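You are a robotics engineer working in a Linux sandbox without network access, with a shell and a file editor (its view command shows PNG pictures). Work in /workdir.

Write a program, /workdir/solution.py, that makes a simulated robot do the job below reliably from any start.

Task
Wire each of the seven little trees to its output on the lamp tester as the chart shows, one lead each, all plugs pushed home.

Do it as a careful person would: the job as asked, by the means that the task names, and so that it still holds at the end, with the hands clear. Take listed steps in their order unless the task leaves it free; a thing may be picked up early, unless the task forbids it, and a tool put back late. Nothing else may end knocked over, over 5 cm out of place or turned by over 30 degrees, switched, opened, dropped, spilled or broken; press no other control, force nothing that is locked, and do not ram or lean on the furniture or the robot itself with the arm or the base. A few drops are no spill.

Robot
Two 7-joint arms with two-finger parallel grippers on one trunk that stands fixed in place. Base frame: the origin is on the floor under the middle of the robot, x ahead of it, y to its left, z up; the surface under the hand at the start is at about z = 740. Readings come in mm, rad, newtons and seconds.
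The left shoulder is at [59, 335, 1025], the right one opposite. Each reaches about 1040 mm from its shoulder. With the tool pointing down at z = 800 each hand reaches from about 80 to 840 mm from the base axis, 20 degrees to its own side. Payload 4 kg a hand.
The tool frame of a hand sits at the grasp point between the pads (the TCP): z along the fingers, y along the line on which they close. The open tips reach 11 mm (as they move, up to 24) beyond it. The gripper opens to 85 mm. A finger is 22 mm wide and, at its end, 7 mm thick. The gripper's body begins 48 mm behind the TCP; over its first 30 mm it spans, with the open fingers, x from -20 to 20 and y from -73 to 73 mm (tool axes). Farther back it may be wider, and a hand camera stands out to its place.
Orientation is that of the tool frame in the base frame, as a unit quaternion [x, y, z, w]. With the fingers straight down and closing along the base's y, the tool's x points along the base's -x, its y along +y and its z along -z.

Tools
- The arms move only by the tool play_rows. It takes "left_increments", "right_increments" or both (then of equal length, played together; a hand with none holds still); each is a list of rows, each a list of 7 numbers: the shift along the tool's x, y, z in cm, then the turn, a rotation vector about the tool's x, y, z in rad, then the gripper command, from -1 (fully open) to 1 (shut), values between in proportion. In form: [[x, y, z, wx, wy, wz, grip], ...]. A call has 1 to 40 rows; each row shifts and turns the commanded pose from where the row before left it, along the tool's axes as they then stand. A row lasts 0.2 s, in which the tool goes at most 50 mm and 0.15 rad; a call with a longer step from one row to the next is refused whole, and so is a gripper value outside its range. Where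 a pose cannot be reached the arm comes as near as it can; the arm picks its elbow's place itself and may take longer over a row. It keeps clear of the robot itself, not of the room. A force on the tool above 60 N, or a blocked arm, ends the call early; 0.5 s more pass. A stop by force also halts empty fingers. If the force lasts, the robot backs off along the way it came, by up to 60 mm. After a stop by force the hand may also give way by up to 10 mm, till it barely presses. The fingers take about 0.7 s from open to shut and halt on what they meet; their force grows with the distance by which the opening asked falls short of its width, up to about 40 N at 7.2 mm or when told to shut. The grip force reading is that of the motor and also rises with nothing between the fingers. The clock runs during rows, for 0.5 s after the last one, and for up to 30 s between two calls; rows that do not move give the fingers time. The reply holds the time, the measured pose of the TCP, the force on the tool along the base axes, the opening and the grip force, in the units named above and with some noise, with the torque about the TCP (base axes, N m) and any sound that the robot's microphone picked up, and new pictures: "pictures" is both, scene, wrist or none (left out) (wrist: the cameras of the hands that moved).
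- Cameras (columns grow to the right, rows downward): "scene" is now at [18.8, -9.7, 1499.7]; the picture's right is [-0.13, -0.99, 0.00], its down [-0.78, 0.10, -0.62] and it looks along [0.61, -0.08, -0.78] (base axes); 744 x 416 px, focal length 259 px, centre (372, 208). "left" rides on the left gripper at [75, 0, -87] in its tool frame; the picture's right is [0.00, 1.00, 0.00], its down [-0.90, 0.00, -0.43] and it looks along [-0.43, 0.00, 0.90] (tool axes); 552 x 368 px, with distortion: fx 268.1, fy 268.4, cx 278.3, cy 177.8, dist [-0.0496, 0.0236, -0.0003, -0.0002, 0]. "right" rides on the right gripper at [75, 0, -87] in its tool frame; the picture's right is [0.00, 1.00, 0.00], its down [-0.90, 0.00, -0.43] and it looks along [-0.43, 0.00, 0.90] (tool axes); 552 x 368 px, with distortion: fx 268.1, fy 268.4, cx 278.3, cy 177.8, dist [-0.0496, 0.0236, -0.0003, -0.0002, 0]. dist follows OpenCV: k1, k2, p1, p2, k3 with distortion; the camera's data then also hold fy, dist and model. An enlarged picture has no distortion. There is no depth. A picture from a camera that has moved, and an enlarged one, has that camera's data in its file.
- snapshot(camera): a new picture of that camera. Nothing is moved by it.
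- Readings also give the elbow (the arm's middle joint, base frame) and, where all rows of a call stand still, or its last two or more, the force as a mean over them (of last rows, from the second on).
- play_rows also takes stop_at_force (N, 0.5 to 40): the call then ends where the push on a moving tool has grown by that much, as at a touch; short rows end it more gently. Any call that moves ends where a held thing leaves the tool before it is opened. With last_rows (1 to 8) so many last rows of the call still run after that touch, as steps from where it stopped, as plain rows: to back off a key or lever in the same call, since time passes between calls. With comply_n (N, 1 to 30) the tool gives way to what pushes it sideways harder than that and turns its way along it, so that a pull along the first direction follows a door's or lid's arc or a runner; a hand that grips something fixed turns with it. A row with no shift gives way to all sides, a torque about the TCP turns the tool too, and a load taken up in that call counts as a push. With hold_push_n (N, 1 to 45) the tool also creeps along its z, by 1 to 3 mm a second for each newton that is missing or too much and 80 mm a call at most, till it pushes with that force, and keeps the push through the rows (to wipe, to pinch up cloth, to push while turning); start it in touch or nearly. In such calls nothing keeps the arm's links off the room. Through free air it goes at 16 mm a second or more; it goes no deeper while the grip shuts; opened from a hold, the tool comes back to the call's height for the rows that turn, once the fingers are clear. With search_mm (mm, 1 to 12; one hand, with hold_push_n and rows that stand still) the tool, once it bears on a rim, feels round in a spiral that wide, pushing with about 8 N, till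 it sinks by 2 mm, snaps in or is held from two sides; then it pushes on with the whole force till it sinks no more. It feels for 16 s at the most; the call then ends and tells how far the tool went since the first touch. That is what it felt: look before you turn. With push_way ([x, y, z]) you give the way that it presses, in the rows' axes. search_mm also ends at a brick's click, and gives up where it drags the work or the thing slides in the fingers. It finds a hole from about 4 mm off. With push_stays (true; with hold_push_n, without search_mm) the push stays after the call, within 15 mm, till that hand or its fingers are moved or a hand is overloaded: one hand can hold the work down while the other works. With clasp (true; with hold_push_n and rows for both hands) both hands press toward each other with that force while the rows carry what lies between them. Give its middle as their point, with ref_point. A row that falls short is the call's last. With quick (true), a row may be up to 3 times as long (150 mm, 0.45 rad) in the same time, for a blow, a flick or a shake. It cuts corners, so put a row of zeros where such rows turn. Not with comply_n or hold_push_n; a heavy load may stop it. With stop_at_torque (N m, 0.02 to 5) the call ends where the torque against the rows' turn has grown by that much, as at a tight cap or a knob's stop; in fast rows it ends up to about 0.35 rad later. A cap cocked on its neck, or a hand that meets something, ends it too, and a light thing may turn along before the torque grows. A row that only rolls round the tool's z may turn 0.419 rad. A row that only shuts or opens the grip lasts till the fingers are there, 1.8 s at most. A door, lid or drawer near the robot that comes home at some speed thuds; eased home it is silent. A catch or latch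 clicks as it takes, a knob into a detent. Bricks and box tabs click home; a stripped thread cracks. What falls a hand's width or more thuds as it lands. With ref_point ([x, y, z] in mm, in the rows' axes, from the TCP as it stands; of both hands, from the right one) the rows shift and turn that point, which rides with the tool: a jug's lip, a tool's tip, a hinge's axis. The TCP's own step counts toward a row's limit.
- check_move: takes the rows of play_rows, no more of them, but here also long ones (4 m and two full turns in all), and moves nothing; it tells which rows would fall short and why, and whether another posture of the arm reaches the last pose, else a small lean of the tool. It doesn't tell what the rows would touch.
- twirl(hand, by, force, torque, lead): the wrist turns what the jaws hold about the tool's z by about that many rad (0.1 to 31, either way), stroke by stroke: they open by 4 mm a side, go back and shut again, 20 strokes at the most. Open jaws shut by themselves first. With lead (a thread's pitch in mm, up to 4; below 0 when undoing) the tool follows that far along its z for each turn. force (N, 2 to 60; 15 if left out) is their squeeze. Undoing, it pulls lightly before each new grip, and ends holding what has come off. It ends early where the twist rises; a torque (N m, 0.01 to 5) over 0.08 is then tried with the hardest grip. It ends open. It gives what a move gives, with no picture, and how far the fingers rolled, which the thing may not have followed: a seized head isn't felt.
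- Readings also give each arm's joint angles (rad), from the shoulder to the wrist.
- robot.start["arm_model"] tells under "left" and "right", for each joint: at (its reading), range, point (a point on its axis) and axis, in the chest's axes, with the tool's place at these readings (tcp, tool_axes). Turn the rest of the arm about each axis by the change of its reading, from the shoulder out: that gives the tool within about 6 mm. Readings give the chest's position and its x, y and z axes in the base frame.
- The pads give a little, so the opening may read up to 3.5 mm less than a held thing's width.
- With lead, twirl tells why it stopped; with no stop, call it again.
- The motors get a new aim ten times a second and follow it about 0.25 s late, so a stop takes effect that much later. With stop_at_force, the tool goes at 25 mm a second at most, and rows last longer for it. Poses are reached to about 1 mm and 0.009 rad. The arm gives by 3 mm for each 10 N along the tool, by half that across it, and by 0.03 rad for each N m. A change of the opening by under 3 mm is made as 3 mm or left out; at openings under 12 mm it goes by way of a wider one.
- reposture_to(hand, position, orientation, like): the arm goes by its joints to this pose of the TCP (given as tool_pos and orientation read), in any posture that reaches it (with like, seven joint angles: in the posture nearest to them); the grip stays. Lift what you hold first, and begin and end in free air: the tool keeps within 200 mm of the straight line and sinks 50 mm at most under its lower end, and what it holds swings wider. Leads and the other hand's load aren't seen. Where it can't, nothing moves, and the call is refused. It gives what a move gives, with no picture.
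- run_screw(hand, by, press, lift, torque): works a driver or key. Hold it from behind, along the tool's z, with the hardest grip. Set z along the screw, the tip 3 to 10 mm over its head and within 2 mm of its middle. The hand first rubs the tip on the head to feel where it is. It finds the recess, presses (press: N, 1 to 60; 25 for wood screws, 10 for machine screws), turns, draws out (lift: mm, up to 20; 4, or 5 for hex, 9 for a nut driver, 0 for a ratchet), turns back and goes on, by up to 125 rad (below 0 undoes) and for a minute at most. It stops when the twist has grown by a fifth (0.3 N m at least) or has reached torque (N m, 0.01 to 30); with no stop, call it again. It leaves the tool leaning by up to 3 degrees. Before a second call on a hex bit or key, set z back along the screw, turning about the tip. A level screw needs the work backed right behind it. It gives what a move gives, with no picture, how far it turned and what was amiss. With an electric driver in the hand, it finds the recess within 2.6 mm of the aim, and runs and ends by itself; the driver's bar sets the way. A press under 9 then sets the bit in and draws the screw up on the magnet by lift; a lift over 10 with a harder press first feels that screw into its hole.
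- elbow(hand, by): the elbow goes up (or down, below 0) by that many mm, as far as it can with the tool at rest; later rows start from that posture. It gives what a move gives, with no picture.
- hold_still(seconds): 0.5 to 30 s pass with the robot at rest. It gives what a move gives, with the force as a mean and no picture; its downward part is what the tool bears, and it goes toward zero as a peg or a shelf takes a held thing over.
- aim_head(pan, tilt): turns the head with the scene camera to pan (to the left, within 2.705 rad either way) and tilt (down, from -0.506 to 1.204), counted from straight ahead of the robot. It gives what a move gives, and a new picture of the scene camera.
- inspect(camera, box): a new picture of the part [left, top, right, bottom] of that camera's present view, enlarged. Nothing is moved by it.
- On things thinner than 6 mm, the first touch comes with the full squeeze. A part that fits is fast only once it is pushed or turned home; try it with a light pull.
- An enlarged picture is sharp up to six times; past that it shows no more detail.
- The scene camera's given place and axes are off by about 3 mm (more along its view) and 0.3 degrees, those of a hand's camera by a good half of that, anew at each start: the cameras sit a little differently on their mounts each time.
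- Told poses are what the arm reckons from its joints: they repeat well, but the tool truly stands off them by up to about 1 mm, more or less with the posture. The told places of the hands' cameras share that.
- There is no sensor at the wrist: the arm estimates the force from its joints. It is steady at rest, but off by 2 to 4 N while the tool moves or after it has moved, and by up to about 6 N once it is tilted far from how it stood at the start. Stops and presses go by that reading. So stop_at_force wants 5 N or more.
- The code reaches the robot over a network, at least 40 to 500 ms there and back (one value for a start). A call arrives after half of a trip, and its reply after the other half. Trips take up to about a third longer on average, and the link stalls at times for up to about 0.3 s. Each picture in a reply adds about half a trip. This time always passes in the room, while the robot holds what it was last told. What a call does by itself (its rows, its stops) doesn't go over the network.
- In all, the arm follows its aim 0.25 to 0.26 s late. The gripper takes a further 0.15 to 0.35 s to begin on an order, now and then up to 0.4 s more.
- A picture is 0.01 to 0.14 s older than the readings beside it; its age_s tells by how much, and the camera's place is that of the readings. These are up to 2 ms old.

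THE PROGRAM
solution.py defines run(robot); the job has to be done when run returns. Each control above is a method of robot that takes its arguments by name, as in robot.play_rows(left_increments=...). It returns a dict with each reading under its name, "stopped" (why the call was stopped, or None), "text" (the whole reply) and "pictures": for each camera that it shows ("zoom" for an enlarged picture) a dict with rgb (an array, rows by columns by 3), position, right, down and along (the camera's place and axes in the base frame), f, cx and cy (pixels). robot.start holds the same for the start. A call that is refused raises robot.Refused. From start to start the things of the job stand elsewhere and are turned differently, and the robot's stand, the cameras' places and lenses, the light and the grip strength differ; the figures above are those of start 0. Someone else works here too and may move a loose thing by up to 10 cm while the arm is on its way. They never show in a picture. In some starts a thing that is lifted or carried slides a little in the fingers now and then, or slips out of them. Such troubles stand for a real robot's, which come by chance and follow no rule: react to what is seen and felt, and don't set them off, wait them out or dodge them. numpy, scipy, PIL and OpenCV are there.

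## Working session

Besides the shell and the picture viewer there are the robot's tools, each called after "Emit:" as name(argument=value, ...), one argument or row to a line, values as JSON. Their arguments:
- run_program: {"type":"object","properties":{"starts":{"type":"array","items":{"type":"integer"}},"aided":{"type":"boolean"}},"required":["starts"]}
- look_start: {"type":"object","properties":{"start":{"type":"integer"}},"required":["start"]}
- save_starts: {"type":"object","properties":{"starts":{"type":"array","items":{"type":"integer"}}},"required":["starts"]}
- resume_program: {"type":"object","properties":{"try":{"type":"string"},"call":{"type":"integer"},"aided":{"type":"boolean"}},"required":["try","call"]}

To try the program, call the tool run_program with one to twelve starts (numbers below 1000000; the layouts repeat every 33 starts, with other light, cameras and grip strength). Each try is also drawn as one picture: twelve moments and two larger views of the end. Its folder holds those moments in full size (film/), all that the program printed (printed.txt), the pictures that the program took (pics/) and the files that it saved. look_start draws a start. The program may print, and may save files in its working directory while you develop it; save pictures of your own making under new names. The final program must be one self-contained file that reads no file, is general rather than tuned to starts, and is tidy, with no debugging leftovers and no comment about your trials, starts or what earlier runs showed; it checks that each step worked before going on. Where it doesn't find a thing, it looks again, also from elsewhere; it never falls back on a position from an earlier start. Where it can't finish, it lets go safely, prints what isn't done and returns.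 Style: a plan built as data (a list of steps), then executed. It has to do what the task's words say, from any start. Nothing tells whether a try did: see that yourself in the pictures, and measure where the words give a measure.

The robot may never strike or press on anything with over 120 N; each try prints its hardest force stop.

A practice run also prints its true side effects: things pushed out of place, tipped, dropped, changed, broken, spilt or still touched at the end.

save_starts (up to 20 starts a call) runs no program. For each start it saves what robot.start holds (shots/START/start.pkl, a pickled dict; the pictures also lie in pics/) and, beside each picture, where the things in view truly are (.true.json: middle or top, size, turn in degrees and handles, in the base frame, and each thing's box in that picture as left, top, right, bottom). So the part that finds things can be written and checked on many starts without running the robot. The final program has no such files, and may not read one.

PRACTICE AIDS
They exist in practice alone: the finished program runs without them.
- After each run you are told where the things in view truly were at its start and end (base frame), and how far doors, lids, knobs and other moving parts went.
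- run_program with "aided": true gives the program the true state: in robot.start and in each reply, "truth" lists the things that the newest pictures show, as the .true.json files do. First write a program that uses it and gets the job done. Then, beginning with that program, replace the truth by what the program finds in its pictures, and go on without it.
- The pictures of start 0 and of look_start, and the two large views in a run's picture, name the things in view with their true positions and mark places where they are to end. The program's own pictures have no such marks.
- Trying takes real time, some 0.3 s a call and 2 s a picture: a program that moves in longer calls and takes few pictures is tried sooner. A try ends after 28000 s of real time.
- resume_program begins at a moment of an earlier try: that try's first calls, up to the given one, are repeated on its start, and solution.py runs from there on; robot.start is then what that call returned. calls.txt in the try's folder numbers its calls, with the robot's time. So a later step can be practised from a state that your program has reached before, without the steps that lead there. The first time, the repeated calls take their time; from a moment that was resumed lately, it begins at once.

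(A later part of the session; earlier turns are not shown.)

```bash
cd /workdir; cat src/d_hands.py src/e_choices.py
```

```text
# ---------------------------------------------------------------- the hands

FINGERS_DOWN = np.diag([-1.0, 1.0, -1.0])

# Points on the outside of a hand that stands open for a plug, and of its camera, in the tool frame.
HULL = np.concatenate(
    [grid([-x, 0, x], [-y, 0, y], [z]) for z, x, y in (
        (24, 11, 17), (16, 11, 21), (3, 11, 22), (-10, 11, 23), (-18, 19, 33), (-27, 19, 42), (-33, 19, 45),
        (-39, 19, 49), (-45, 20, 52), (-55, 20, 58), (-66, 20, 64), (-90, 36, 45), (-130, 36, 45))]
    + [grid([55, 95], [-25, 25], [-70, -105])])


@dataclass(frozen=True)
class Pose:
    """A place of the tool. Its camera is behind it; lean rolls it about the way ahead."""
    place: np.ndarray
    yaw: float
    lean: float = 0.0
    pitch: float = 0.0

    @property
    def axes(self):
        return Rotation.from_euler("ZXY", [self.yaw, self.lean, self.pitch]).as_matrix() @ FINGERS_DOWN

    def moved(self, forward=0.0, left=0.0, up=0.0):
        return replace(self, place=self.place + forward * ahead(self.yaw) + left * leftward(self.yaw) + up * UP)

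    def drawn_back(self, distance):
        return replace(self, place=self.place - distance * self.axes[:, 2])

    def at(self, z):
        return replace(self, place=at_height(self.place, z))

    def hull(self):
        return self.place + HULL @ self.axes.T

    def clear_of(self, boxes, margin=3.0):
        return not any(box.holds(self.hull(), margin).any() for box in boxes)

    def steps_to(self, goal, stride):
        start, end = (np.array([*p.place, p.yaw, p.lean, p.pitch]) for p in (self, goal))
        change = end - start
        count = int(max(np.linalg.norm(change[:3]) / stride, np.linalg.norm(change[3:]) / 0.14)) + 1
        return [Pose(v[:3], *v[3:]) for v in np.linspace(start, end, count + 1)[1:]]


class Hand:
    """An arm with its gripper and camera."""

    def __init__(self, robot, name):
        self.robot, self.name = robot, name
        self.side = 1 if name == "left" else -1
        self.shoulder = np.array([59.0, 335.0 * self.side, 1025.0])
        self.home = Pose(np.array([395.0, 480.0 * self.side, 990.0]), self.side * np.pi / 2)
        self.reply = robot.start
        self.opening = self.width
        self.depth = GRASP_Z - PLUG_Z  # how far beyond the grasp point the held plug's axis lies
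        self.camera_shift = 0.0
        self.heard_snap = False

    def own_yaw(self, yaw):
        """The same yaw, counted within the range through which this wrist turns."""
        middle = 1.96 * self.side
        return middle + wrap(yaw - middle)

    def wrist(self, pose):
        """Where the wrist is in this pose, from the shoulder."""
        return pose.place - WRIST_TO_TOOL * pose.axes[:, 2] - self.shoulder

    def reaches(self, pose):
        return 258 < np.linalg.norm(self.wrist(pose)) < 722 and -0.42 < self.side * self.own_yaw(pose.yaw) < 4.3

    def ease(self, pose):
        """How far the arm is, in this pose, from having its upper arm upright, its wrist folded or its elbow straight."""
        wrist = self.wrist(pose)
        distance = np.linalg.norm(wrist)
        spread = (UPPER_ARM ** 2 + distance ** 2 - FOREARM ** 2) / (2 * UPPER_ARM * distance)
        rise = np.arcsin(wrist[2] / distance) + np.arccos(np.clip(spread, -1, 1))
        elbow = UPPER_ARM * (np.cos(rise) * ahead(np.arctan2(wrist[1], wrist[0])) + np.sin(rise) * UP)
        fold = np.arccos(np.clip((wrist - elbow) @ pose.axes[:, 2] / FOREARM, -1, 1))
        return min(np.pi / 2 - 0.1 - rise, 2.04 - fold, (720 - distance) / 200)

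    def hoisted(self, place, z=HOIST_Z):
        """The easiest pose at this height from which a lead hangs over a place.

        The hand faces the boxes as nearly as its wrist allows, since turning it later twists the cord.
        """
        x, y, _ = place - self.shoulder
        yaw = self.side * max(0.0, np.arctan2(self.side * y, x) - 0.2)
        poses = [Pose(at_height(place, z), yaw, pitch=pitch).moved(75 + 65 * pitch) for pitch in span(-0.7, 0, 0.05)]
        return max(poses, key=self.ease)

    @property
    def pose(self):
        axes = Rotation.from_quat(self.reply[f"{self.name}_orientation"]).as_matrix()
        yaw, lean, pitch = Rotation.from_matrix(axes @ FINGERS_DOWN).as_euler("ZXY")
        return Pose(np.array(self.reply[f"{self.name}_tool_pos"], float), self.own_yaw(yaw), lean, pitch)

    @property
    def width(self):
        return self.reply[f"{self.name}_grip_width"]

    @property
    def holds(self):
        return self.opening == SHUT and self.width > 0.8

    @property
    def holds_plug(self):
        return self.opening == SHUT and 12.3 < self.width < 15.0

    @property
    def camera(self):
        cam = self.reply["pictures"][self.name]
        return {**cam, "position": cam["position"] + self.camera_shift * np.asarray(cam["right"])}

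    def rows(self, goals, stride, rest):
        grip = 1 - 2 * min(self.opening, 85) / 85
        path = [self.pose]
        for goal in goals:
            path += path[-1].steps_to(replace(goal, yaw=self.own_yaw(goal.yaw)), stride)
        return [[*(a.axes.T @ (b.place - a.place) / 10).tolist(),
                 *Rotation.from_matrix(a.axes.T @ b.axes).as_rotvec().tolist(), grip]
                for a, b in zip(path, path[1:])] + [[0.0] * 6 + [grip]] * rest

    def play(self, rows, look=False, **options):
        """Play rows; returns why they were stopped, or None."""
        for first in range(0, len(rows), 40):
            pictures = "wrist" if look and first + 40 >= len(rows) else "none"
            self.reply = self.robot.play_rows(**{f"{self.name}_increments": rows[first:first + 40]},
                                              pictures=pictures, **options)
            self.heard_snap |= any("heard" in line and "snap" in line for line in self.reply["text"].splitlines())
            if self.reply["stopped"]:
                break
        return self.reply["stopped"]

    def move(self, *goals, stride=45.0, look=False, slack=2.0):
        """Go through free air by way of these poses, and make sure of arriving within slack."""
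        goal = goals[-1]
        stopped = self.play(self.rows(goals, stride, rest=2), look)
        if not stopped and np.linalg.norm(self.pose.place - goal.place) > slack:
            stopped = self.play(self.rows([goal], stride, rest=2), look)
        if stopped:
            raise Mishap(f"the {self.name} hand was stopped: {stopped}")
        if np.linalg.norm(self.pose.place - goal.place) > slack + 3 or np.linalg.norm(self.pose.axes - goal.axes) > 0.08:
            raise Mishap(f"the {self.name} hand fell short of its aim")

    def feel(self, *goals, force=6.0, stride=5.0):
        """Go slowly by way of these poses; returns whether a touch ended the move."""
        return bool(self.play(self.rows(goals, stride, rest=0), stop_at_force=force))

    def set_opening(self, opening):
        self.opening = opening
        self.play(self.rows([], 0, rest=2))

    def push(self, force, wiggle=0.0, **options):
        """Push straight ahead with this force, going round a circle of radius wiggle meanwhile."""
        pose = self.pose
        circle = [pose.moved(left=wiggle * np.sin(turn), up=wiggle * np.cos(turn))
                  for turn in span(0, 4 * np.pi, np.pi / 3)] + [pose]
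        rows = self.rows([], 0, rest=6) + self.rows(circle if wiggle else [], 5, rest=4)
        self.play(rows, hold_push_n=force, push_way=[-1, 0, 0], **options)

    def back_off(self):
        """Draw back until the hand has stopped pushing."""
        for _ in range(5):
            self.play(self.rows([self.pose.moved(-12)], 6, rest=0))
            if ahead(self.pose.yaw) @ self.reply[f"{self.name}_force"] > -7:
                break

    def park(self):
        """Rise along the fingers, clear of the trees, go out of the head camera's view and unwind the arm."""
        pose = self.pose
        if np.linalg.norm(pose.place - self.home.place) > 10:
            if pose.place[2] < TREE_TOP + 30:
                out = pose.drawn_back(max(0.0, HOVER_Z - pose.place[2]))
                self.move(out, replace(out, place=at_height(out.place - [40, 0, 0], TREE_TOP + 45)), slack=15)
            self.move(self.home, slack=15)
        if abs(np.subtract(self.reply[f"{self.name}_joint angles"], HOME_POSTURE)).max() > 0.9:
            LOG("reposture", self.name, self.reply[f"{self.name}_joint angles"])
            self.reply = self.robot.reposture_to(
                hand=self.name, position=self.home.place.tolist(), like=HOME_POSTURE,
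                orientation=Rotation.from_matrix(self.home.axes).as_quat().tolist())


class HeadError:
    """How the places that the head camera gives are off: by a shift, a stretch and a turn, learnt from the hands."""

    def __init__(self):
        self.terms, self.offsets = np.diag([0.3, 0.3, 150.0, 400.0]), np.zeros(4)

    @staticmethod
    def terms_at(place):
        x, y = place[0] - 500, place[1]
        return np.array([[1, 0, x, -y], [0, 1, y, x]])

    def learn(self, place, found):
        self.terms = np.r_[self.terms, self.terms_at(place)]
        self.offsets = np.r_[self.offsets, (found - place)[:2]]

    @property
    def doubt(self):
        """How far off a corrected place may still be."""
        return 14.0 if self.offsets.any() else 22.0

    def corrected(self, place):
        fit = np.linalg.lstsq(self.terms, self.offsets, rcond=None)[0]
        return place + [*self.terms_at(place) @ fit, 0]


def centre_camera(hand):
    """The fingers centre the plug that they hold: take the camera's sideways error from that."""
    pose = hand.pose
    x, y, z = pose.axes.T
    step = 0.25
    view = View([hand.camera], pose.place + hand.depth * z + 10 * x - 20 * y, -step * x, step * y, (220, 161))
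    image = np.log(view.rgb.mean(2) + 25)
    mirrored = np.ascontiguousarray(image[:, 20:-20][:, ::-1])
    hand.camera_shift -= (cv2.matchTemplate(image, mirrored, cv2.TM_CCOEFF_NORMED).argmax() - 20) * step / 2


def find_socket(hand, socket, guess):
    """Where near guess the hand's camera sees this socket, by the empty rings of its box."""
    box = socket.box
    view = View.upright([hand.camera], guess, box.yaw, 24, 95, 0.5)
    rings = ring_map(view)
    empty = np.array([box.socket(k) - socket.place for k in range(box.count)
                      if k not in box.filled and abs(k - socket.index) * box.pitch < 80])
    shifts = grid(span(-14, 14, 0.5), span(-10, 10, 0.25)) @ np.array([ahead(box.yaw), leftward(box.yaw)])
    scores = ring_scores(view, rings, guess + shifts[:, None] + empty).clip(0)
    best = (scores ** 2).sum(1).argmax()
    LOG("rings", scores[best], shifts[best])
    if scores[best].max() < 0.27:
        raise Mishap(f"{socket} is not where it was")
    return guess + shifts[best]


# ---------------------------------------------------------------- what to take, and how

@dataclass
class Scene:
    """What one look of the head camera showed."""
    boxes: list
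    view: TableView
    plugs: list
    setbacks: list

    def seated(self, socket):
        return next(plug for plug in self.plugs if plug.socket == socket)

    @property
    def unused(self):
        return [plug for plug in self.plugs if not plug.begun]

    def other_plugs(self, *plugs):
        """All plugs but these, as level points with their radius."""
        return np.concatenate([np.zeros((0, 3))] + [
            np.c_[other.point(span(-22, 26, 4))[:, :2], [4, 4, 4] + [7] * 6 + [5, 2, 2, 2]]
            for other in self.plugs if other not in plugs])

    def other_cords(self, plug):
        """The cords of all other leads, as level points with their radius."""
        return np.concatenate([np.zeros((0, 3))] + [
            cord_points(other.cord) for other in self.plugs if other not in (plug, plug.partner)])

    def other_leads(self, plug):
        return np.r_[self.other_plugs(plug), self.other_cords(plug)]

    @cached_property
    def edge_room(self):
        """A map of how far the table's edge, or a box, is from each point."""
        return ndimage.distance_transform_edt(np.pad(self.view.on_table, 1))[1:-1, 1:-1] * self.view.step

    def setbacks_near(self, place):
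        """How often a try to take hold of something here has failed."""
        return sum(np.linalg.norm((place - other)[:2]) < 12 for other in self.setbacks)

    def depth(self, points):
        """How far points lie in front of the row of boxes."""
        return np.mean([box.place[0] for box in self.boxes]) - np.asarray(points)[..., 0]

    def beside_box(self, plug):
        """Whether a plug lies so far back that its cord may run round a box's corner, or under it."""
        return self.depth(plug.place) < 0


def cord_points(cord):
    points = np.concatenate([cord, (cord[1:] + cord[:-1]) / 2])
    return np.c_[points[:, :2], np.full(len(points), CORD_RADIUS)]


def distances(points, others):
    """How far each point is from the nearest of the others, seen from above."""
    return cKDTree(others[:, :2]).query(points[..., :2])[0]


def room_for_fingers(others, place, yaw, opening):
    """The gap between fingers that come down here and the nearest of the other things."""
    beyond = abs(local(others, place, yaw)) - [FINGER_WIDTH / 2, opening / 2 + FINGER_THICKNESS]
    return np.min(beyond.max(1) - others[:, 2], initial=50.0)


@dataclass
class Grasp:
    """The fingers come down at landing along the plug, and from there slide to its body.

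    In a shallow grasp their tips stay above the cords beside the plug. Near a box the hand leans away from it.
    Before it is lifted, the plug is drawn along the table by way_out, from under a cord or from beside a box.
    """
    hand: Hand
    plug: Plug
    landing: float
    opening: float
    shallow: bool
    lean: float
    way_out: np.ndarray = None
    fit_to_plug_in: bool = True
    cost: float = 0.0

    @property
    def dip(self):
        """How much lower the one finger ends than the middle between the tips."""
        return 14 * abs(np.sin(self.lean))

    @property
    def depth(self):
        height = max(self.dip + 1, (2 * CORD_RADIUS + 0.5) * self.shallow)
        return FINGER_TIPS - (PLUG_RADIUS - height) / np.cos(self.lean)

    def pose(self, along):
        return Pose(self.plug.point(along), self.plug.yaw, self.lean).drawn_back(self.depth)


def plan_grasp(scene, plug, hand):
    """How this hand can take a loose plug without catching another cord; None if it cannot.

    A begun lead was laid down last, so the cords that cross it run under it.
    """
    plugs = scene.other_plugs(plug)
    things = np.r_[scene.other_leads(plug), cord_points(plug.cord[12:])]
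    along, across = local(things, plug.place, plug.yaw).T
    crossings = along[abs(across) < 5]

    def crossed(low, high):
        return bool(((crossings > low) & (crossings < high)).any())

    def possible(pose):
        return (hand.reaches(pose) and hand.reaches(replace(pose, lean=0.0).at(HOVER_Z))
                and pose.clear_of(scene.boxes))

    setbacks = scene.setbacks_near(plug.place)
    options = []
    for landing, opening, usable, cost in ((GRIP_AT, OPEN, not crossed(-26, 8), 0),
                                           (-36, PINCH, not crossed(-50, -12), 25),
                                           (41, 3, not crossed(12, 55), 30)):
        room = room_for_fingers(plugs, plug.point(landing), plug.yaw, opening)
        shallow = room_for_fingers(things, plug.point(landing), plug.yaw, opening) < 1.5
        if (usable or plug.begun) and room > -1 and setbacks < 2:
            leaning = (Grasp(hand, plug, landing, opening, shallow, lean) for lean in (0, -0.1, 0.1, -0.2, 0.2, -0.3, 0.3))
            grasp = next((g for g in leaning if possible(g.pose(landing)) and possible(g.pose(GRIP_AT))), None)
            if grasp:
                if scene.beside_box(plug):
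                    grasp.way_out = (scene.depth(plug.place) - 70) * ahead(0)
                elif landing <= GRIP_AT and crossed(-14, 32) and not plug.begun:
                    grasp.way_out = -28 * ahead(plug.yaw)
                grasp.fit_to_plug_in = abs(grasp.lean) < 0.25 and not crossed(-15, 15)
                grasp.cost = (cost + 40 * shallow + 15 * max(0.0, 3 - room) + 100 * abs(grasp.lean)
                              + 50 * (setbacks + plug.doubtful + crossed(-30, 32)))
                options.append(grasp)
    return min(options, key=lambda grasp: grasp.cost, default=None)


def seated_pose(place, yaw, lean, depth=GRASP_Z - PLUG_Z):
    """The pose of a hand whose plug, held so deep, is home in a socket at this place."""
    return Pose(place - (BODY_END - GRIP_AT) * ahead(yaw), yaw, lean).drawn_back(depth)


def plan_lean(hand, socket, filled):
    """The least lean with which this hand reaches a socket between the plugs; None if there is none."""
    box = socket.box
    neighbours = np.array([box.socket(k) - BODY_END * ahead(box.yaw) for k in filled if k != socket.index])
    for lean in -hand.side * span(0, 0.75, 0.05):
        pose = seated_pose(socket.place, box.yaw, lean)
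        if hand.reaches(pose.moved(PUSH_RESERVE)):
            gaps = np.linalg.norm(pose.hull()[:, None] - neighbours.reshape(-1, 3), axis=2)
            return lean if np.all(gaps > PLUG_RADIUS + 4) else None
    return None


def best_hand(hands, thing):
    """The hand that reaches a plug, a socket or a box most easily."""
    return min(hands, key=lambda hand: np.linalg.norm(thing.place - hand.shoulder))


def free_spots(scene, lead, anchor):
    """Where on the table a plug may lie, its cord running to anchor: (places, yaws, how crowded)."""
    places = grid(scene.depth(np.zeros(3)) - span(70, 230, 10), span(-510, 510, 15), [PLUG_Z])
    ways = (places - anchor) * [1, 1, 0]
    axes = places[:, None] + span(-45, 30, 15)[:, None] * (ways / np.linalg.norm(ways, axis=1)[:, None])[:, None]
    crowding = (4 * (60 - distances(axes, scene.other_plugs(*lead)).min(1)).clip(0)
                + 2 * (35 - distances(axes, scene.other_cords(lead[0])).min(1)).clip(0)
                + 8 * (55 - scene.view.sample(scene.edge_room, axes).min(1)).clip(0))
    return places, np.arctan2(ways[:, 1], ways[:, 0]), crowding + (abs(places[:, 1]) - 450).clip(0)


def can_take_at(scene, hand, pose):
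    return (hand.reaches(pose) and hand.reaches(pose.at(HOVER_Z)) and pose.clear_of(scene.boxes, 15)
            and 0.3 < hand.side * hand.own_yaw(pose.yaw) < 3.5)


def touchdown(landing):
    """Where a hanging plug starts down from, to slide and roll to this landing as its cord is laid."""
    return replace(landing, place=landing.moved(TRAIL_SLIDE).place - TRAIL_ROLL * ahead(0))


def choose_landing(scene, grasp, socket):
    """Where a hoisted lead's lower plug is best set down, to be taken later: (cost, pose); None if nowhere."""
    hand, anchor = grasp.hand, socket.place - 75 * ahead(socket.box.yaw)
    places, yaws, costs = free_spots(scene, (grasp.plug, grasp.plug.partner), anchor)
    slack = LAID_LENGTH - np.linalg.norm(places - anchor, axis=1)
    costs += 1.2 * slack + 3 * (abs(scene.depth(places) - 135) - 15).clip(0)
    for k in np.argsort(costs):
        pose = Pose(at_height(places[k], GRASP_Z), yaws[k])
        if slack[k] > 0 and can_take_at(scene, hand, pose) and hand.ease(hand.hoisted(touchdown(pose).place)) > 0:
            return costs[k], pose
    return None


def loop_between(*sockets):
    """About where the cord of a lead between two sockets will lie: on half an ellipse."""
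    first, second = (seated_plug(socket).point(CONE_END) for socket in sockets)
    half = (first - second) / 2
    depth = np.sqrt(max(0.0, 2 * ((CORD_LENGTH + 15) / np.pi) ** 2 - half @ half))
    turns = np.linspace(0, np.pi, 50)[:, None]
    return second + half + np.cos(turns) * half - np.sin(turns) * [depth, 0, 0]


def edge_risks(scene, leads):
    """For each lead, how much hoisting it now adds to the risk that a lead falls off the table.

    It may push those that it touches, so of two such leads the one nearer to the edge should go first.
    """
    outlines = [np.concatenate([np.r_[plug.cord, plug.point(span(CONE_END, PIN_END, 5))] for plug in lead])
                for lead in leads]
    reaches = np.array([scene.depth(outline).max() for outline in outlines])
    return [3 * sum(max(0.0, other_reach - max(reach, 170)) for other, other_reach in zip(outlines, reaches)
                    if distances(other, outline).min() < 14) - 25 * max(0.0, reach - 256)
            for outline, reach in zip(outlines, reaches)]


def choose_lead(scene, hands, connections):
    """The best unused lead for the first of these pairs of sockets; None if none can be taken.

    Returns the grasp of one plug and the landing of the other. Each finished lead covers a part
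    of the table, so the choice leaves for every later pair a lead with a plug in the open.
    A lead whose far end is not in sight, and may lie on a box, goes first.
    """
    leads = []
    for plug in scene.unused:
        if not any(plug in lead for lead in leads):
            leads.append([plug, plug.partner] if plug.partner else [plug])
    grasps = [[grasp for plug in lead for hand in hands if (grasp := plan_grasp(scene, plug, hand))] for lead in leads]
    loops = [loop_between(*pair)[:, :2] for pair in connections]

    def trouble(grasp, turn):
        body = grasp.plug.point(span(-25, 15, 10))[:, None, :2]
        gap = min((np.linalg.norm(body - loop, axis=2).min() for loop in loops[:turn]), default=np.inf)
        return (grasp.cost + 400 * np.exp(-(gap / 22) ** 2) + 100 * (not grasp.fit_to_plug_in)
                + 250 * (grasp.hand is not best_hand(hands, connections[turn][1])))

    troubles = np.array([[min([500] + [trouble(grasp, turn) for grasp in ways]) + 400 * (len(lead) == 1)
                          for lead, ways in zip(leads, grasps)] for turn in range(len(connections))])
    socket, options = connections[0][0], []
    for k, (ways, risk) in enumerate(zip(grasps, edge_risks(scene, leads))):
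        later = np.delete(troubles[1:], k, axis=1)
        for grasp in ways:
            lean = plan_lean(grasp.hand, socket, socket.box.filled)
            landing = lean is not None and choose_landing(scene, grasp, socket)
            if landing:
                cost = trouble(grasp, 0) + risk + landing[0] + 200 * abs(lean) + 0.1 * scene.depth(grasp.plug.place)
                options.append((cost + later[linear_sum_assignment(later)].sum(), grasp, landing[1]))
    return min(options, key=lambda option: option[0])[1:] if options else None


def choose_grasp(scene, hands, plug, socket):
    """The best grasp of this plug that is fit for plugging it into the socket; None if there is none."""
    options = []
    for hand in hands:
        grasp, lean = plan_grasp(scene, plug, hand), plan_lean(hand, socket, socket.box.filled)
        if grasp and grasp.fit_to_plug_in and lean is not None:
            options.append((grasp.cost + 60 * abs(lean) + 20 * abs(hand.own_yaw(plug.yaw)), grasp))
    return min(options, key=lambda option: option[0])[1] if options else None


def choose_spot(scene, grasp):
    """A free spot on the table, away from where a grasped plug lay.

    An unused lead may lie under others, so its plug is not taken back over them.
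    """
    plug = grasp.plug
    anchor = plug.cord[-1] if plug.begun else plug.cord[len(plug.cord) // 3]
    places, yaws, costs = free_spots(scene, (plug,), anchor)
    travel = np.linalg.norm(places - plug.place, axis=1)
    costs += 0.3 * travel + 1000 * (travel < 50)
    if plug.begun:
        slack = LAID_LENGTH - np.linalg.norm(places - anchor, axis=1)
        costs += 0.5 * slack + 1000 * (slack < 0)
    else:
        costs += 3 * (-local(places, plug.place, plug.yaw)[:, 0]).clip(0)
    for k in np.argsort(costs):
        pose = Pose(at_height(places[k], GRASP_Z), yaws[k])
        if can_take_at(scene, grasp.hand, pose):
            return pose
    raise Mishap("there is no free spot on the table")


@dataclass
class Pull:
    """A hand pinches a plug's cord at the first of these poses, and takes it through the others."""
    cost: float
    plug: Plug
    way: list
    hand: Hand = None


def pinches(scene, plug, first, last):
    """Where the fingers have room on a part of a plug's cord: (cost, length of cord up to there, pose along it)."""
    cord, others = plug.cord, scene.other_leads(plug)
    apart = others[distances(others, cord_points(cord)) > 3]  # the rest may be traces of this same cord
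    for k in range(int(first / CORD_STRIDE), min(int(last / CORD_STRIDE), len(cord) - 2)):
        way = cord[k + 2] - cord[k - 2]
        pose = Pose(at_height(cord[k], GRASP_Z), np.arctan2(way[1], way[0]))
        if room_for_fingers(apart, pose.place, pose.yaw, PINCH) > -1:
            room = room_for_fingers(others, pose.place, pose.yaw, PINCH)
            yield 4 * max(0.0, 5 - room) + 40 * scene.setbacks_near(pose.place), k * CORD_STRIDE, pose


def best_pull(scene, hands, pulls):
    """The cheapest of these pulls that a hand can make, with its fingers either way round."""
    options = [Pull(pull.cost + abs(hand.own_yaw(pull.way[0].yaw + turn)), pull.plug,
                    [replace(pose, yaw=pose.yaw + turn) for pose in pull.way], hand)
               for pull in pulls for hand in hands for turn in (0, np.pi)]
    for pull in sorted(options, key=lambda option: option.cost):
        hand, poses = pull.hand, [pull.way[0].at(HOVER_Z), *pull.way]
        if (np.ptp([hand.own_yaw(pose.yaw) for pose in poses]) < 3.6
                and all(hand.reaches(pose) and pose.clear_of(scene.boxes, 1) for pose in poses)):
            return pull
    raise Mishap("no cord can be pinched")


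def trailing(plug, leader, length):
    """Where a plug lies once its cord is held at leader, that far from it."""
    way = at_height(plug.place - leader, 0)
    return Plug(plug.place - way * max(0.0, 1 - length / np.linalg.norm(way)), np.arctan2(way[1], way[0]))


def tugs(scene, plug):
    """The pulls that draw a plug by its cord into the open, away from other leads and from the boxes."""
    others = scene.other_leads(plug)
    for cost, length, start in pinches(scene, plug, 28, 250):
        tether = len(plug.cord) * CORD_STRIDE - length if plug.begun else np.inf
        for swerve in span(-1, 1, 0.5):
            drawn = plug
            for travel in span(20, 160, 20):
                end = replace(start, yaw=start.yaw + swerve).moved(travel, up=8)
                if np.linalg.norm((end.place - plug.cord[-1])[:2]) > tether:
                    break
                drawn = trailing(drawn, end.place, length - CONE_END)
                if not drawn.lies_as(plug, 40) and 60 < scene.depth(end.place) < 245:
                    body = drawn.point(span(CONE_END, PIN_END, 10))
                    room = min(distances(body, others).min(), scene.view.sample(scene.edge_room, body).min() - 35)
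                    yield Pull(cost + length / 8 + travel / 14 + 16 * abs(swerve) + 3 * max(0.0, 25 - room),
                               plug, [start, end])


def loose_end(begun):
    """A stand-in for a begun lead's unseen plug, at the end of as much of its cord as is known."""
    way = begun.cord[-1] - begun.cord[-3:][0]
    yaw = np.arctan2(way[1], way[0])
    return Plug(begun.cord[-1] - CONE_END * ahead(yaw), yaw, partner=begun, cord=begun.cord[::-1])


def swings(scene, begun, side):
    """The pulls that fetch up a begun lead's plug from over the table's edge, and lay its cord to this side."""
    front = Pose(begun.point(CONE_END), begun.yaw).moved(-100)
    for cost, length, start in pinches(scene, begun, 150, 330):
        top = front.moved(up=min(0.7 * length, 170) + FINGER_TIPS)
        aside = side * np.sqrt((0.9 * length) ** 2 - 100 ** 2)
        way = [start, replace(top, yaw=begun.yaw + np.pi),
               *(replace(pose, yaw=side * np.pi / 2)
                 for pose in (top.moved(left=0.3 * aside, up=-15), front.moved(left=aside).at(GRASP_Z + 4)))]
        yield Pull(cost - length / 7, begun, way)
```

```bash
cd /workdir; cat src/f_job.py src/z_debug.py
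```

```text
# ---------------------------------------------------------------- the work

class Bench:
    """The robot at the bench, with what it knows of the things there."""

    def __init__(self, robot):
        self.robot = robot
        self.hands = [Hand(robot, "left"), Hand(robot, "right")]
        self.head = self.middle = self.boxes = self.scene = None
        self.connections, self.setbacks = [], []
        self.head_angles, self.head_error = cycle(HEAD_ANGLES), HeadError()

    # ---- looking

    def zoom(self, depths, heights, widths):
        """An enlarged head picture of a region, given from the middle of the row of boxes."""
        points = np.array([self.middle + [x, y, z] for x, z in zip(depths, heights) for y in widths])
        pixels = project(self.head, points).clip(0, self.head["rgb"].shape[1::-1])
        box = [int(v) for v in (*pixels.min(0), *pixels.max(0))]
        return self.robot.inspect(camera="scene", box=box)["pictures"]["zoom"]

    def table_pictures(self):
        return [self.zoom((-300, 100), (TABLE, TABLE + 70), widths) for widths in ((-20, 560), (-560, 20))]

    def turn_head(self):
        """Look at the table from the next of some angles."""
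        pan, tilt = next(self.head_angles)
        self.head = self.robot.aim_head(pan=pan, tilt=tilt)["pictures"]["scene"]

    def find_things(self):
        """Find the boxes, and read from the chart which output belongs to which tree's socket."""
        for hand in self.hands:
            hand.opening = OPEN
            hand.park()
        for _ in HEAD_ANGLES:
            self.turn_head()
            view = View.level([self.head], TROUGH_TOP * UP, 0.0, (350, 950), (-700, 700), 4.0)
            red, green, blue = np.moveaxis(view.rgb, -1, 0)
            lawn = view.place(*np.nonzero((green > 2 * blue) & (green > 1.15 * red) & (green > 50)))
            if len(lawn) < 100:
                continue
            self.middle = np.array([np.percentile(lawn[:, 0], 5), np.percentile(lawn[:, 1], [2, 98]).mean(), 0])
            cams = self.table_pictures()
            self.boxes = find_boxes(cams, self.middle)
            chart = read_chart(self.zoom((130, 330), (TABLE + 20, TABLE + 390), (-300, 300)))
            if self.boxes and chart:
                tester, *troughs = self.boxes
                trees = [Socket(box, k) for box in troughs for k in range(box.count)]
                unlike = [[np.linalg.norm(ring_colour(cams, tree) - colour) for colour, _ in chart] for tree in trees]
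                self.connections = [(Socket(tester, chart[c][1] - 1), trees[t])
                                    for t, c in zip(*linear_sum_assignment(unlike))]
                self.connections.sort(key=self.turn_of)
                return
        raise Mishap("the boxes and the chart were not found")

    def turn_of(self, connection):
        """Each hand fills its farthest output first, while there is room to lean over the nearer ones."""
        output, tree = connection
        side = best_hand(self.hands, tree).side
        return -side, side * output.place[1]

    def survey(self):
        """With the hands out of the way, see where the boxes and all leads are now."""
        for hand in self.hands:
            hand.park()
        cams = self.table_pictures()
        for box in self.boxes:
            if not follow_box(cams, box):
                raise Mishap(f"the {box.name} is not to be seen")
            box.filled = {k for k in box.filled if not looks_empty(cams, Socket(box, k))}
            box.snapped &= box.filled
        view = TableView.level(cams, at_height(self.middle, PLUG_Z), 0.0,
                               (-LEADS_DEPTH, 120), (-LEADS_HALF_WIDTH, LEADS_HALF_WIDTH)).mapped(self.boxes)
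        seated = [seated_plug(Socket(box, k)) for box in self.boxes for k in sorted(box.filled)]
        shown = [slide_to_height(plug.place, view.eye, PLUG_Z) for plug in seated]
        plugs = seated + [plug for plug in view.plugs()
                          if all(np.linalg.norm(plug.place - place) > 18 for place in shown)]
        plugs = pair_plugs(view, plugs, self.connections, self.scene.plugs if self.scene else [])
        self.scene = Scene(self.boxes, view, plugs, self.setbacks)
        return self.scene

    def hover(self, hand, place, yaw):
        """Look at the table from above a place."""
        above = Pose(at_height(place, HOVER_Z), yaw).moved(-25)
        while not above.clear_of(self.boxes, 8):
            above = above.moved(up=12)
        hand.move(above.at(max(above.place[2], TREE_TOP + 35)), above, look=True)
        view = TableView.level([hand.camera], at_height(place, PLUG_Z), yaw, (-75, 50), (-60, 60), 0.5)
        return view.mapped(self.boxes)

    # ---- handling plugs and cords

    def take(self, grasp):
        """Take a loose plug by its body and lift it."""
        hand, seen = grasp.hand, grasp.plug
        self.setbacks.append(seen.place)
        hand.opening = grasp.opening
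        expected = Plug(self.head_error.corrected(seen.place), seen.yaw)
        view = self.hover(hand, expected.place, seen.yaw)
        near = [plug for plug in view.plugs() if plug.lies_as(expected, self.head_error.doubt)]
        if not near:
            raise Mishap("the plug is not where it was")
        grasp = replace(grasp, plug=min(near, key=lambda plug: np.linalg.norm(plug.place - expected.place)))
        LOG("hover", (grasp.plug.place - expected.place)[:2], wrap(grasp.plug.yaw - seen.yaw), grasp.plug.doubtful)
        self.head_error.learn(seen.place, grasp.plug.place)

        landing = grasp.pose(grasp.landing)
        hand.move(landing.drawn_back(hand.pose.place[2] - GRASP_Z - 10), landing.drawn_back(16))
        hand.feel(landing.drawn_back(-9))
        height = (hand.pose.drawn_back(-FINGER_TIPS).place[2] - grasp.dip) - TABLE
        LOG("touch", height, grasp.shallow)
        if height > 3 * CORD_RADIUS:
            raise Mishap("the fingers came down on something")
        on_cord = height > CORD_RADIUS + 0.3
        grasp.shallow |= on_cord
        landing, grip = (grasp.pose(along).moved(up=np.clip(height - 2 * CORD_RADIUS * on_cord, -1.2, 1.2))
                         for along in (grasp.landing, GRIP_AT))
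        hand.move(landing)
        if grasp.landing != GRIP_AT:
            hand.set_opening(OPEN)
            if hand.feel(grip, force=8):
                raise Mishap("the fingers could not slide to the plug")
        hand.set_opening(SHUT)
        if not hand.holds_plug:
            raise Mishap("the fingers did not close on the plug alone")
        hand.depth = grasp.depth
        if grasp.way_out is not None:
            grip = replace(grip, place=grip.place + grasp.way_out + UP)
            if hand.feel(grip, force=10):
                raise Mishap("the lead is caught")
            SNAP(hand, "out")
        hand.move(grip.drawn_back(CARRY_Z - GRASP_Z), stride=15)
        if not hand.holds_plug:
            raise Mishap("the plug slipped")
        self.setbacks.pop()

    def draw_out(self, hand, landing):
        """Hoist a lead from under the others, and trail its lower plug on the table to the landing."""
        start, down = hand.pose, touchdown(landing)
        tops = [hand.hoisted(place) for place in np.linspace(start.place, down.place, 9)]
        if hand.feel(next(top for top in tops if hand.ease(top) > 0), force=9, stride=14):
            self.setbacks.append(start.place)
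            hand.move(start, stride=28)
            raise Mishap("the lead is caught or has slipped")
        SNAP(hand, "top")
        hand.move(tops[-1], stride=8, slack=40)
        SNAP(hand, "over")
        hand.move(hand.hoisted(down.moved(-TRAIL_LENGTH).place, TRAIL_Z), stride=11, slack=40)
        SNAP(hand, "trail")

    def carry(self, hand, goal):
        """Carry a plug to a pose, passing well in front of the boxes."""
        start, end = hand.pose, replace(goal.at(CARRY_Z), yaw=hand.own_yaw(goal.yaw))
        for back in span(0, 160, 20):
            way = [replace(pose, place=pose.place - [back * share, 0, 0])
                   for pose, share in ((start, 1.0), (end, 0.5))] + [end]
            path = [step for a, b in zip([start] + way, way) for step in a.steps_to(b, 20)]
            if all(step.clear_of(self.boxes, 0) and step.moved(25).clear_of(self.boxes, 0) for step in path[1:]):
                break
        hand.move(*way, stride=28, slack=5)
        SNAP(hand, "carried")
        hand.move(goal, stride=12, look=True)
        if not hand.holds_plug:
            raise Mishap("the plug slipped")

    def plug_in(self, hand, socket):
        """Push the plug in this hand home into a socket, and let go of it."""
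        yaw, lean = socket.box.yaw, plan_lean(hand, socket, socket.box.filled)
        guess = self.head_error.corrected(socket.place)
        self.carry(hand, seated_pose(guess, yaw, lean, hand.depth).moved(-42))
        centre_camera(hand)
        place = find_socket(hand, socket, guess)
        self.head_error.learn(socket.place, place)
        home = seated_pose(place, yaw, lean, hand.depth)
        hand.move(home.moved(-30), home.moved(BODY_END - PIN_END - 4), stride=8)
        hand.heard_snap = False
        hand.feel(home.moved(-5), force=8, stride=1.5)
        LOG("enter", local(hand.pose.place, home.place, yaw))
        if local(hand.pose.place, home.place, yaw)[0] < BODY_END - PIN_END + 2:
            hand.push(30, search_mm=5)
        else:
            hand.push(30)
            hand.push(3)
        LOG("push", hand.heard_snap, local(hand.pose.place, home.place, yaw), hand.pose.place[2] - home.place[2], "lean", lean, "cam", hand.camera_shift)
        if not hand.heard_snap and local(hand.pose.place, home.place, yaw)[0] < -7:
            hand.move(hand.pose.moved(-30), stride=8)
            raise Mishap(f"the pin did not find {socket}")
        socket.box.filled.add(socket.index)
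        hand.set_opening(OPEN)
        hand.move(seated_pose(place, yaw, lean).moved(BEHIND_PLUG - GRIP_AT), stride=10)
        self.press(hand, socket)

    def press(self, hand, socket):
        """With the fingers as a fork round the cord, press on the back of a plug; a stiff one is wiggled home first."""
        hand.set_opening(FORK)
        for force in (32, 45, 32):
            snapped, touched = hand.heard_snap, hand.feel(hand.pose.moved(36), stride=2.5)
            if touched:
                hand.push(25 if snapped else force, wiggle=0.0 if snapped else 1.5)
                LOG("press", hand.heard_snap, local(hand.pose.place, socket.place, socket.box.yaw), hand.reply[hand.name + "_force"])
                hand.back_off()
            if snapped or not touched:
                break
        hand.set_opening(OPEN)
        if not (touched and hand.heard_snap):
            raise Mishap("the plug has not snapped home")
        socket.box.snapped.add(socket.index)

    def pull(self, pulls):
        """Make the best of these pulls at a cord."""
        pull = best_pull(self.scene, self.hands, pulls)
        hand, start, cord = pull.hand, pull.way[0], pull.plug.cord
        LOG("pull", hand.name, *[(p.place.round().tolist(), round(p.yaw, 1)) for p in pull.way])
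        self.setbacks.append(start.place)
        hand.opening = PINCH
        expected = self.head_error.corrected(start.place)
        view = self.hover(hand, expected, start.yaw)
        piece = cord[np.linalg.norm(cord - at_height(start.place, CORD_Z), axis=1) < 22]
        across = span(-6, 6, 0.5)
        shifts = expected - start.place + across[:, None] * leftward(start.yaw)
        cover = view.sample(blur(view.cords, 3), slide_to_height(piece + shifts[:, None], view.eye, PLUG_Z)).mean(1)
        best = (cover - 0.02 * abs(across)).argmax()
        if cover[best] < 0.35:
            raise Mishap("the cord is not where it was")
        start = replace(start, place=start.place + shifts[best])
        hand.move(start.at(hand.pose.place[2] - 10), start.moved(up=20))
        hand.feel(start.moved(up=-3))
        hand.move(hand.pose.moved(up=0.7))
        hand.set_opening(SHUT)
        LOG("pinch", hand.width, hand.pose.place, cover[best])
        if not hand.holds or hand.width > 2 * CORD_RADIUS + 0.5:
            raise Mishap("the fingers did not close on one cord")
        if hand.feel(start.moved(up=4), *pull.way[1:], force=8, stride=8):
            raise Mishap("the cord is caught or has slipped")
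        hand.set_opening(PINCH)

    def let_go(self):
        """Bring the hands to rest, with what they held laid on the table."""
        for hand in self.hands:
            if hand.holds and hand.pose.place[2] > GRASP_Z + 8:
                low = replace(hand.pose, lean=0.0, pitch=0.0).at(CARRY_Z)
                while not low.at(GRASP_Z).clear_of(self.boxes, 45):
                    low = replace(low, place=low.place - [15, 0, 0])
                hand.play(hand.rows([low, low.at(GRASP_Z + 25)], 20, rest=0))
                hand.feel(low.at(GRASP_Z))
            if hand.opening == SHUT:
                hand.set_opening(OPEN)
            try:
                hand.park()
            except Mishap:
                hand.robot.hold_still(seconds=0.5)

    # ---- the steps of the plan

    def steady(self, box):
        """Push a light box gently against the rail behind it, so that it does not give way to the plugs."""
        hand = best_hand(self.hands, box)
        hand.opening = WIDE
        face = Pose(at_height(self.head_error.corrected(box.place), box.top - 22), 0.0, pitch=-0.25).drawn_back(11)
        before = face.moved(-32 - WIDE / 2 * abs(np.tan(box.yaw)))
        hand.move(before.at(TREE_TOP + 45), before)
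        box.steady = hand.feel(face.moved(35), force=14, stride=3)
        LOG("steady", box.name, box.steady, hand.pose.place - face.place, hand.reply[hand.name + "_force"])
        hand.move(hand.pose.moved(-25))

    def press_home(self, socket):
        """Come down behind a plug that sits in its socket, and press it the rest of the way."""
        hand = best_hand(self.hands, socket)
        lean = plan_lean(hand, socket, socket.box.filled)
        if lean is None:
            raise Mishap(f"no hand reaches {socket}")
        behind = seated_pose(self.head_error.corrected(socket.place), socket.box.yaw, lean).moved(BEHIND_PLUG - GRIP_AT)
        hand.opening, hand.heard_snap = OPEN, False
        hand.move(behind.drawn_back(70).at(TREE_TOP + 45), behind.drawn_back(70), behind.drawn_back(25))
        if hand.feel(behind, force=8):
            raise Mishap("the fingers came down on something")
        self.press(hand, socket)

    def begin_lead(self, socket, mate):
        """Plug in the first end of an unused lead; if that can't be taken as it lies, move it first."""
        for plug in filter(self.scene.beside_box, self.scene.unused):
            grasp = plan_grasp(self.scene, plug, best_hand(self.hands, plug))
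            if grasp:
                return self.shift(grasp)
        later = [pair for pair in self.connections if socket not in pair and not any(end.filled for end in pair)]
        choice = choose_lead(self.scene, self.hands, [(socket, mate)] + later)
        if choice is None:
            return self.uncover(best_hand(self.hands, mate))
        grasp, landing = choice
        if not grasp.fit_to_plug_in:
            return self.shift(grasp)
        LOG("first", socket, grasp.hand.name, grasp.plug.place, grasp.plug.yaw, grasp.landing, grasp.lean, grasp.cost, "to", landing.place, landing.yaw)
        self.take(grasp)
        self.draw_out(grasp.hand, landing)
        self.plug_in(grasp.hand, socket)

    def uncover(self, hand):
        """Tug a plug of an unused lead out into the open, for this hand."""
        plugs = self.scene.unused
        if not plugs:
            self.turn_head()
            raise Mishap("no unused lead is to be seen")
        handy = [plug for plug in plugs if hand.side * np.sin(plug.yaw) > 0] or plugs
        self.pull(tug for plug in handy for tug in tugs(self.scene, plug))

    def finish_lead(self, socket, begun):
        """Plug in the loose end of a begun lead; if that can't be taken as it lies, lay it down anew."""
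        hand, plug = best_hand(self.hands, socket), begun.partner
        grasp = plug and choose_grasp(self.scene, self.hands, plug, socket)
        if plug: LOG("second", socket, plug.place, plug.yaw, plug.sureness, grasp and (grasp.hand.name, grasp.landing, grasp.lean, round(grasp.cost)))
        if grasp and plug.sureness > 6:
            self.take(grasp)
            return self.plug_in(grasp.hand, socket)
        grasp = plug and plug.sureness > 6 and plan_grasp(self.scene, plug, hand)
        if grasp:
            return self.shift(grasp)
        if not plug and self.scene.depth(begun.cord[-1]) > 230:
            return self.pull(swings(self.scene, begun, hand.side))
        self.pull(tugs(self.scene, plug or loose_end(begun)))

    def shift(self, grasp):
        """Take a plug and lay it down in the open."""
        hand, spot = grasp.hand, choose_spot(self.scene, grasp)
        LOG("shift", grasp.plug.place, hand.name, spot.place)
        self.take(grasp)
        spot = spot.at(PLUG_Z + hand.depth)
        self.carry(hand, spot.moved(up=22))
        hand.feel(spot)
        hand.set_opening(OPEN)


@dataclass
class Steady:
    """A step: set a box against the rail."""
    box: Box
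    tries: int = 0

    @property
    def done(self):
        return self.box.steady or len(self.box.snapped) == self.box.count

    def work(self, bench):
        bench.steady(self.box)

    def __str__(self):
        return f"set the {self.box.name} against the rail"


@dataclass
class Fill:
    """A step: push a plug home into socket; its lead's other plug belongs in mate."""
    socket: Socket
    mate: Socket
    tries: int = 0

    @property
    def done(self):
        return self.socket.snapped

    def work(self, bench):
        if self.socket.filled:
            bench.press_home(self.socket)
        elif self.mate.filled:
            bench.finish_lead(self.socket, bench.scene.seated(self.mate))
        else:
            bench.begin_lead(self.socket, self.mate)

    def __str__(self):
        return f"push a plug home into {self.socket}"


def make_plan(bench):
    """First the boxes, then two steps for each tree: its output, and the tree itself."""
    return [Steady(box) for box in bench.boxes] + [
        step for output, tree in bench.connections for step in (Fill(output, tree), Fill(tree, output))]


def succeeds(bench, name, action):
    """Whether an action went through; after one that did not, the hands are brought to rest."""
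    try:
        action(bench)
    except (Mishap, bench.robot.Refused) as trouble:
        print(f"{name}: {trouble}")
        bench.let_go()
        return False
    return True


def carry_out(bench, plan):
    """Look, and work at the first step that is not done. One that fails too often waits for the next round."""
    while any(succeeds(bench, "look at the table", Bench.survey) or bench.turn_head() for _ in HEAD_ANGLES):
        step = min((step for step in plan if not step.done), key=lambda step: step.tries // TRIES, default=None)
        if step is None or step.tries == TRIES * ROUNDS:
            return
        step.tries += 1
        succeeds(bench, step, step.work)


def run(robot):
    bench = Bench(robot)
    try:
        bench.find_things()
    except (Mishap, robot.Refused) as trouble:
        print(f"Nothing is wired: {trouble}")
        return
    plan = make_plan(bench)
    carry_out(bench, plan)
    bench.let_go()
    undone = [step for step in plan if not step.done]
    for step in undone:
        print(f"Not done: {step}")
    if not undone:
        print("All seven trees are wired.")


# ======== development only
import pickle, time, traceback
np.set_printoptions(precision=2, suppress=True, linewidth=170)
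_STATE = {"n": 0, "t": 0.0, "s": 0}
def LOG(*a):
    with open("log.txt", "a") as f:
        print(f"#{_STATE['n']} {_STATE['t']:.0f}s", *[round(float(v), 2) if isinstance(v, (float, np.floating)) else v for v in a], file=f)
_print = print
def print(*a, **k):
    if "file" not in k:
        LOG("!!", *a)
        _STATE["s"] += 1
        if _STATE["s"] > 3 and "All seven" not in a[0]: return
        a = (f"#{_STATE['n']}",) + tuple(str(v).replace("push a plug home into socket", "").replace(" of the", "")[:110] for v in a)
    _print(*a, **k)

class _Spy:
    def __init__(s, robot):
        s.robot, s.start, s.Refused = robot, robot.start, robot.Refused
    def __getattr__(s, name):
        def call(**k):
            r = getattr(s.robot, name)(**k)
            _STATE["n"] += 1
            _STATE["t"] = r.get("t", _STATE["t"])
            if name == "play_rows":
                h = "left" if "left_increments" in k else "right"
                extra = [l for l in r["text"].split("\n") if not l.startswith(("left_", "right_", "chest", "head", "t:", "left joints", "right joints", "stops so", "stopped"))]
                with open("moves.txt", "a") as f:
                    _print(_STATE["n"], r["t"], h[0], len(k[h + "_increments"]), r[h + "_tool_pos"], r[h + "_force"], r[h + "_grip_width"], np.round(r[h + "_joint angles"], 1).tolist(), (r["stopped"] or "").split("; the commanded")[0], *extra, file=f)
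            return r
        return call

def _draw(view, plugs):
    im = np.ascontiguousarray(np.clip(view.rgb, 0, 255).astype(np.uint8))
    cols = [(255,0,0),(0,0,255),(255,0,255),(255,140,0),(0,200,255),(255,255,0),(140,0,200),(255,255,255)] * 4
    px = lambda p: tuple(int(round(v)) for v in view.pixel(slide_to_height(p, view.eye, PLUG_Z)[:2])[::-1])
    done, n = set(), 0
    for k, p in enumerate(plugs):
        if p.cord is not None and id(p) not in done:
            done.add(id(p.partner)); cv2.polylines(im, [np.int32([px(q) for q in p.cord])], False, cols[n], 1, cv2.LINE_AA); n += 1
        cv2.line(im, px(p.point(0.)), px(p.point(34.)), (255,60,60), 1, cv2.LINE_AA); cv2.circle(im, px(p.place), 2, (0,255,0), -1)
        if not p.socket: cv2.putText(im, "%.0f" % p.sureness, px(p.point(20.) + [14, 10, 0]), 0, .4, (0,0,120), 1, cv2.LINE_AA)
    return im

_survey, _pictures = Bench.survey, Bench.table_pictures
def _table_pictures(self):
    self.cams = _pictures(self)
    return self.cams
def _survey2(self):
    t = time.process_time()
    scene = _survey(self)
    im = _draw(scene.view, scene.plugs)
    cv2.putText(im, "#%d" % _STATE["n"], (5, 25), 0, .8, (255, 0, 0), 2)
    cv2.imwrite("sv%03d.jpg" % _STATE["n"], im[:, :, ::-1])
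    pickle.dump(dict(cams=self.cams, boxes=[dict(vars(b)) for b in self.boxes], middle=self.middle, head=self.head,
                     wired=[[(self.boxes.index(s.box), s.index) for s in w] for w in self.connections],
                     hands=[(0, h.camera_shift) for h in self.hands], err=vars(self.head_error)), open("sv%03d.pkl" % _STATE["n"], "wb"))
    LOG("survey", len(scene.plugs), *[(b.place[:2].round(1).tolist(), round(float(np.degrees(b.yaw)), 1)) for b in self.boxes], "rings", max(RINGS, default=0)); RINGS.clear()
    return scene
Bench.survey, Bench.table_pictures = _survey2, _table_pictures

_run, _plan = run, make_plan
def SNAP(hand, name):
    if SNAPS:
        for _ in range(SNAPS if name in ("top", "over") else 1):
            hand.robot.inspect(camera="scene", box=[250, 110, 560, 310] if hand.side < 0 else [184, 110, 494, 310]); LOG("snap", name, _STATE["t"], hand.pose.place, hand.pose.pitch)
def make_plan(bench):
    plan = _plan(bench)
    LOG("plan", [s.socket.index + 1 for s in plan[3::2]])
    return plan[:STEPS]
def run(robot):
    try:
        _run(_Spy(robot))
    except Exception:
        LOG(traceback.format_exc()); _print(traceback.format_exc()[-600:])

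RESUME = None
_find = Bench.find_things
def _find2(self):
    if RESUME is None:
        return _find(self)
    import base64, zlib
    d = pickle.loads(zlib.decompress(base64.b64decode(RESUME)))
    self.middle, self.head, self.boxes = d["middle"], {**d["head"], "rgb": np.zeros((416, 744, 3))}, new_boxes()
    for bx, v in zip(self.boxes, d["boxes"]): vars(bx).update(v); bx.looks = np.float32(bx.looks)
    self.connections = sorted((tuple(Socket(self.boxes[i], k) for i, k in sorted(w)) for w in d["wired"]), key=self.turn_of)
    vars(self.head_error).update(d["err"]); next(self.head_angles)
    for h, (_, cs) in zip(self.hands, d["hands"]): h.camera_shift, h.opening = cs, OPEN
Bench.find_things = _find2
```

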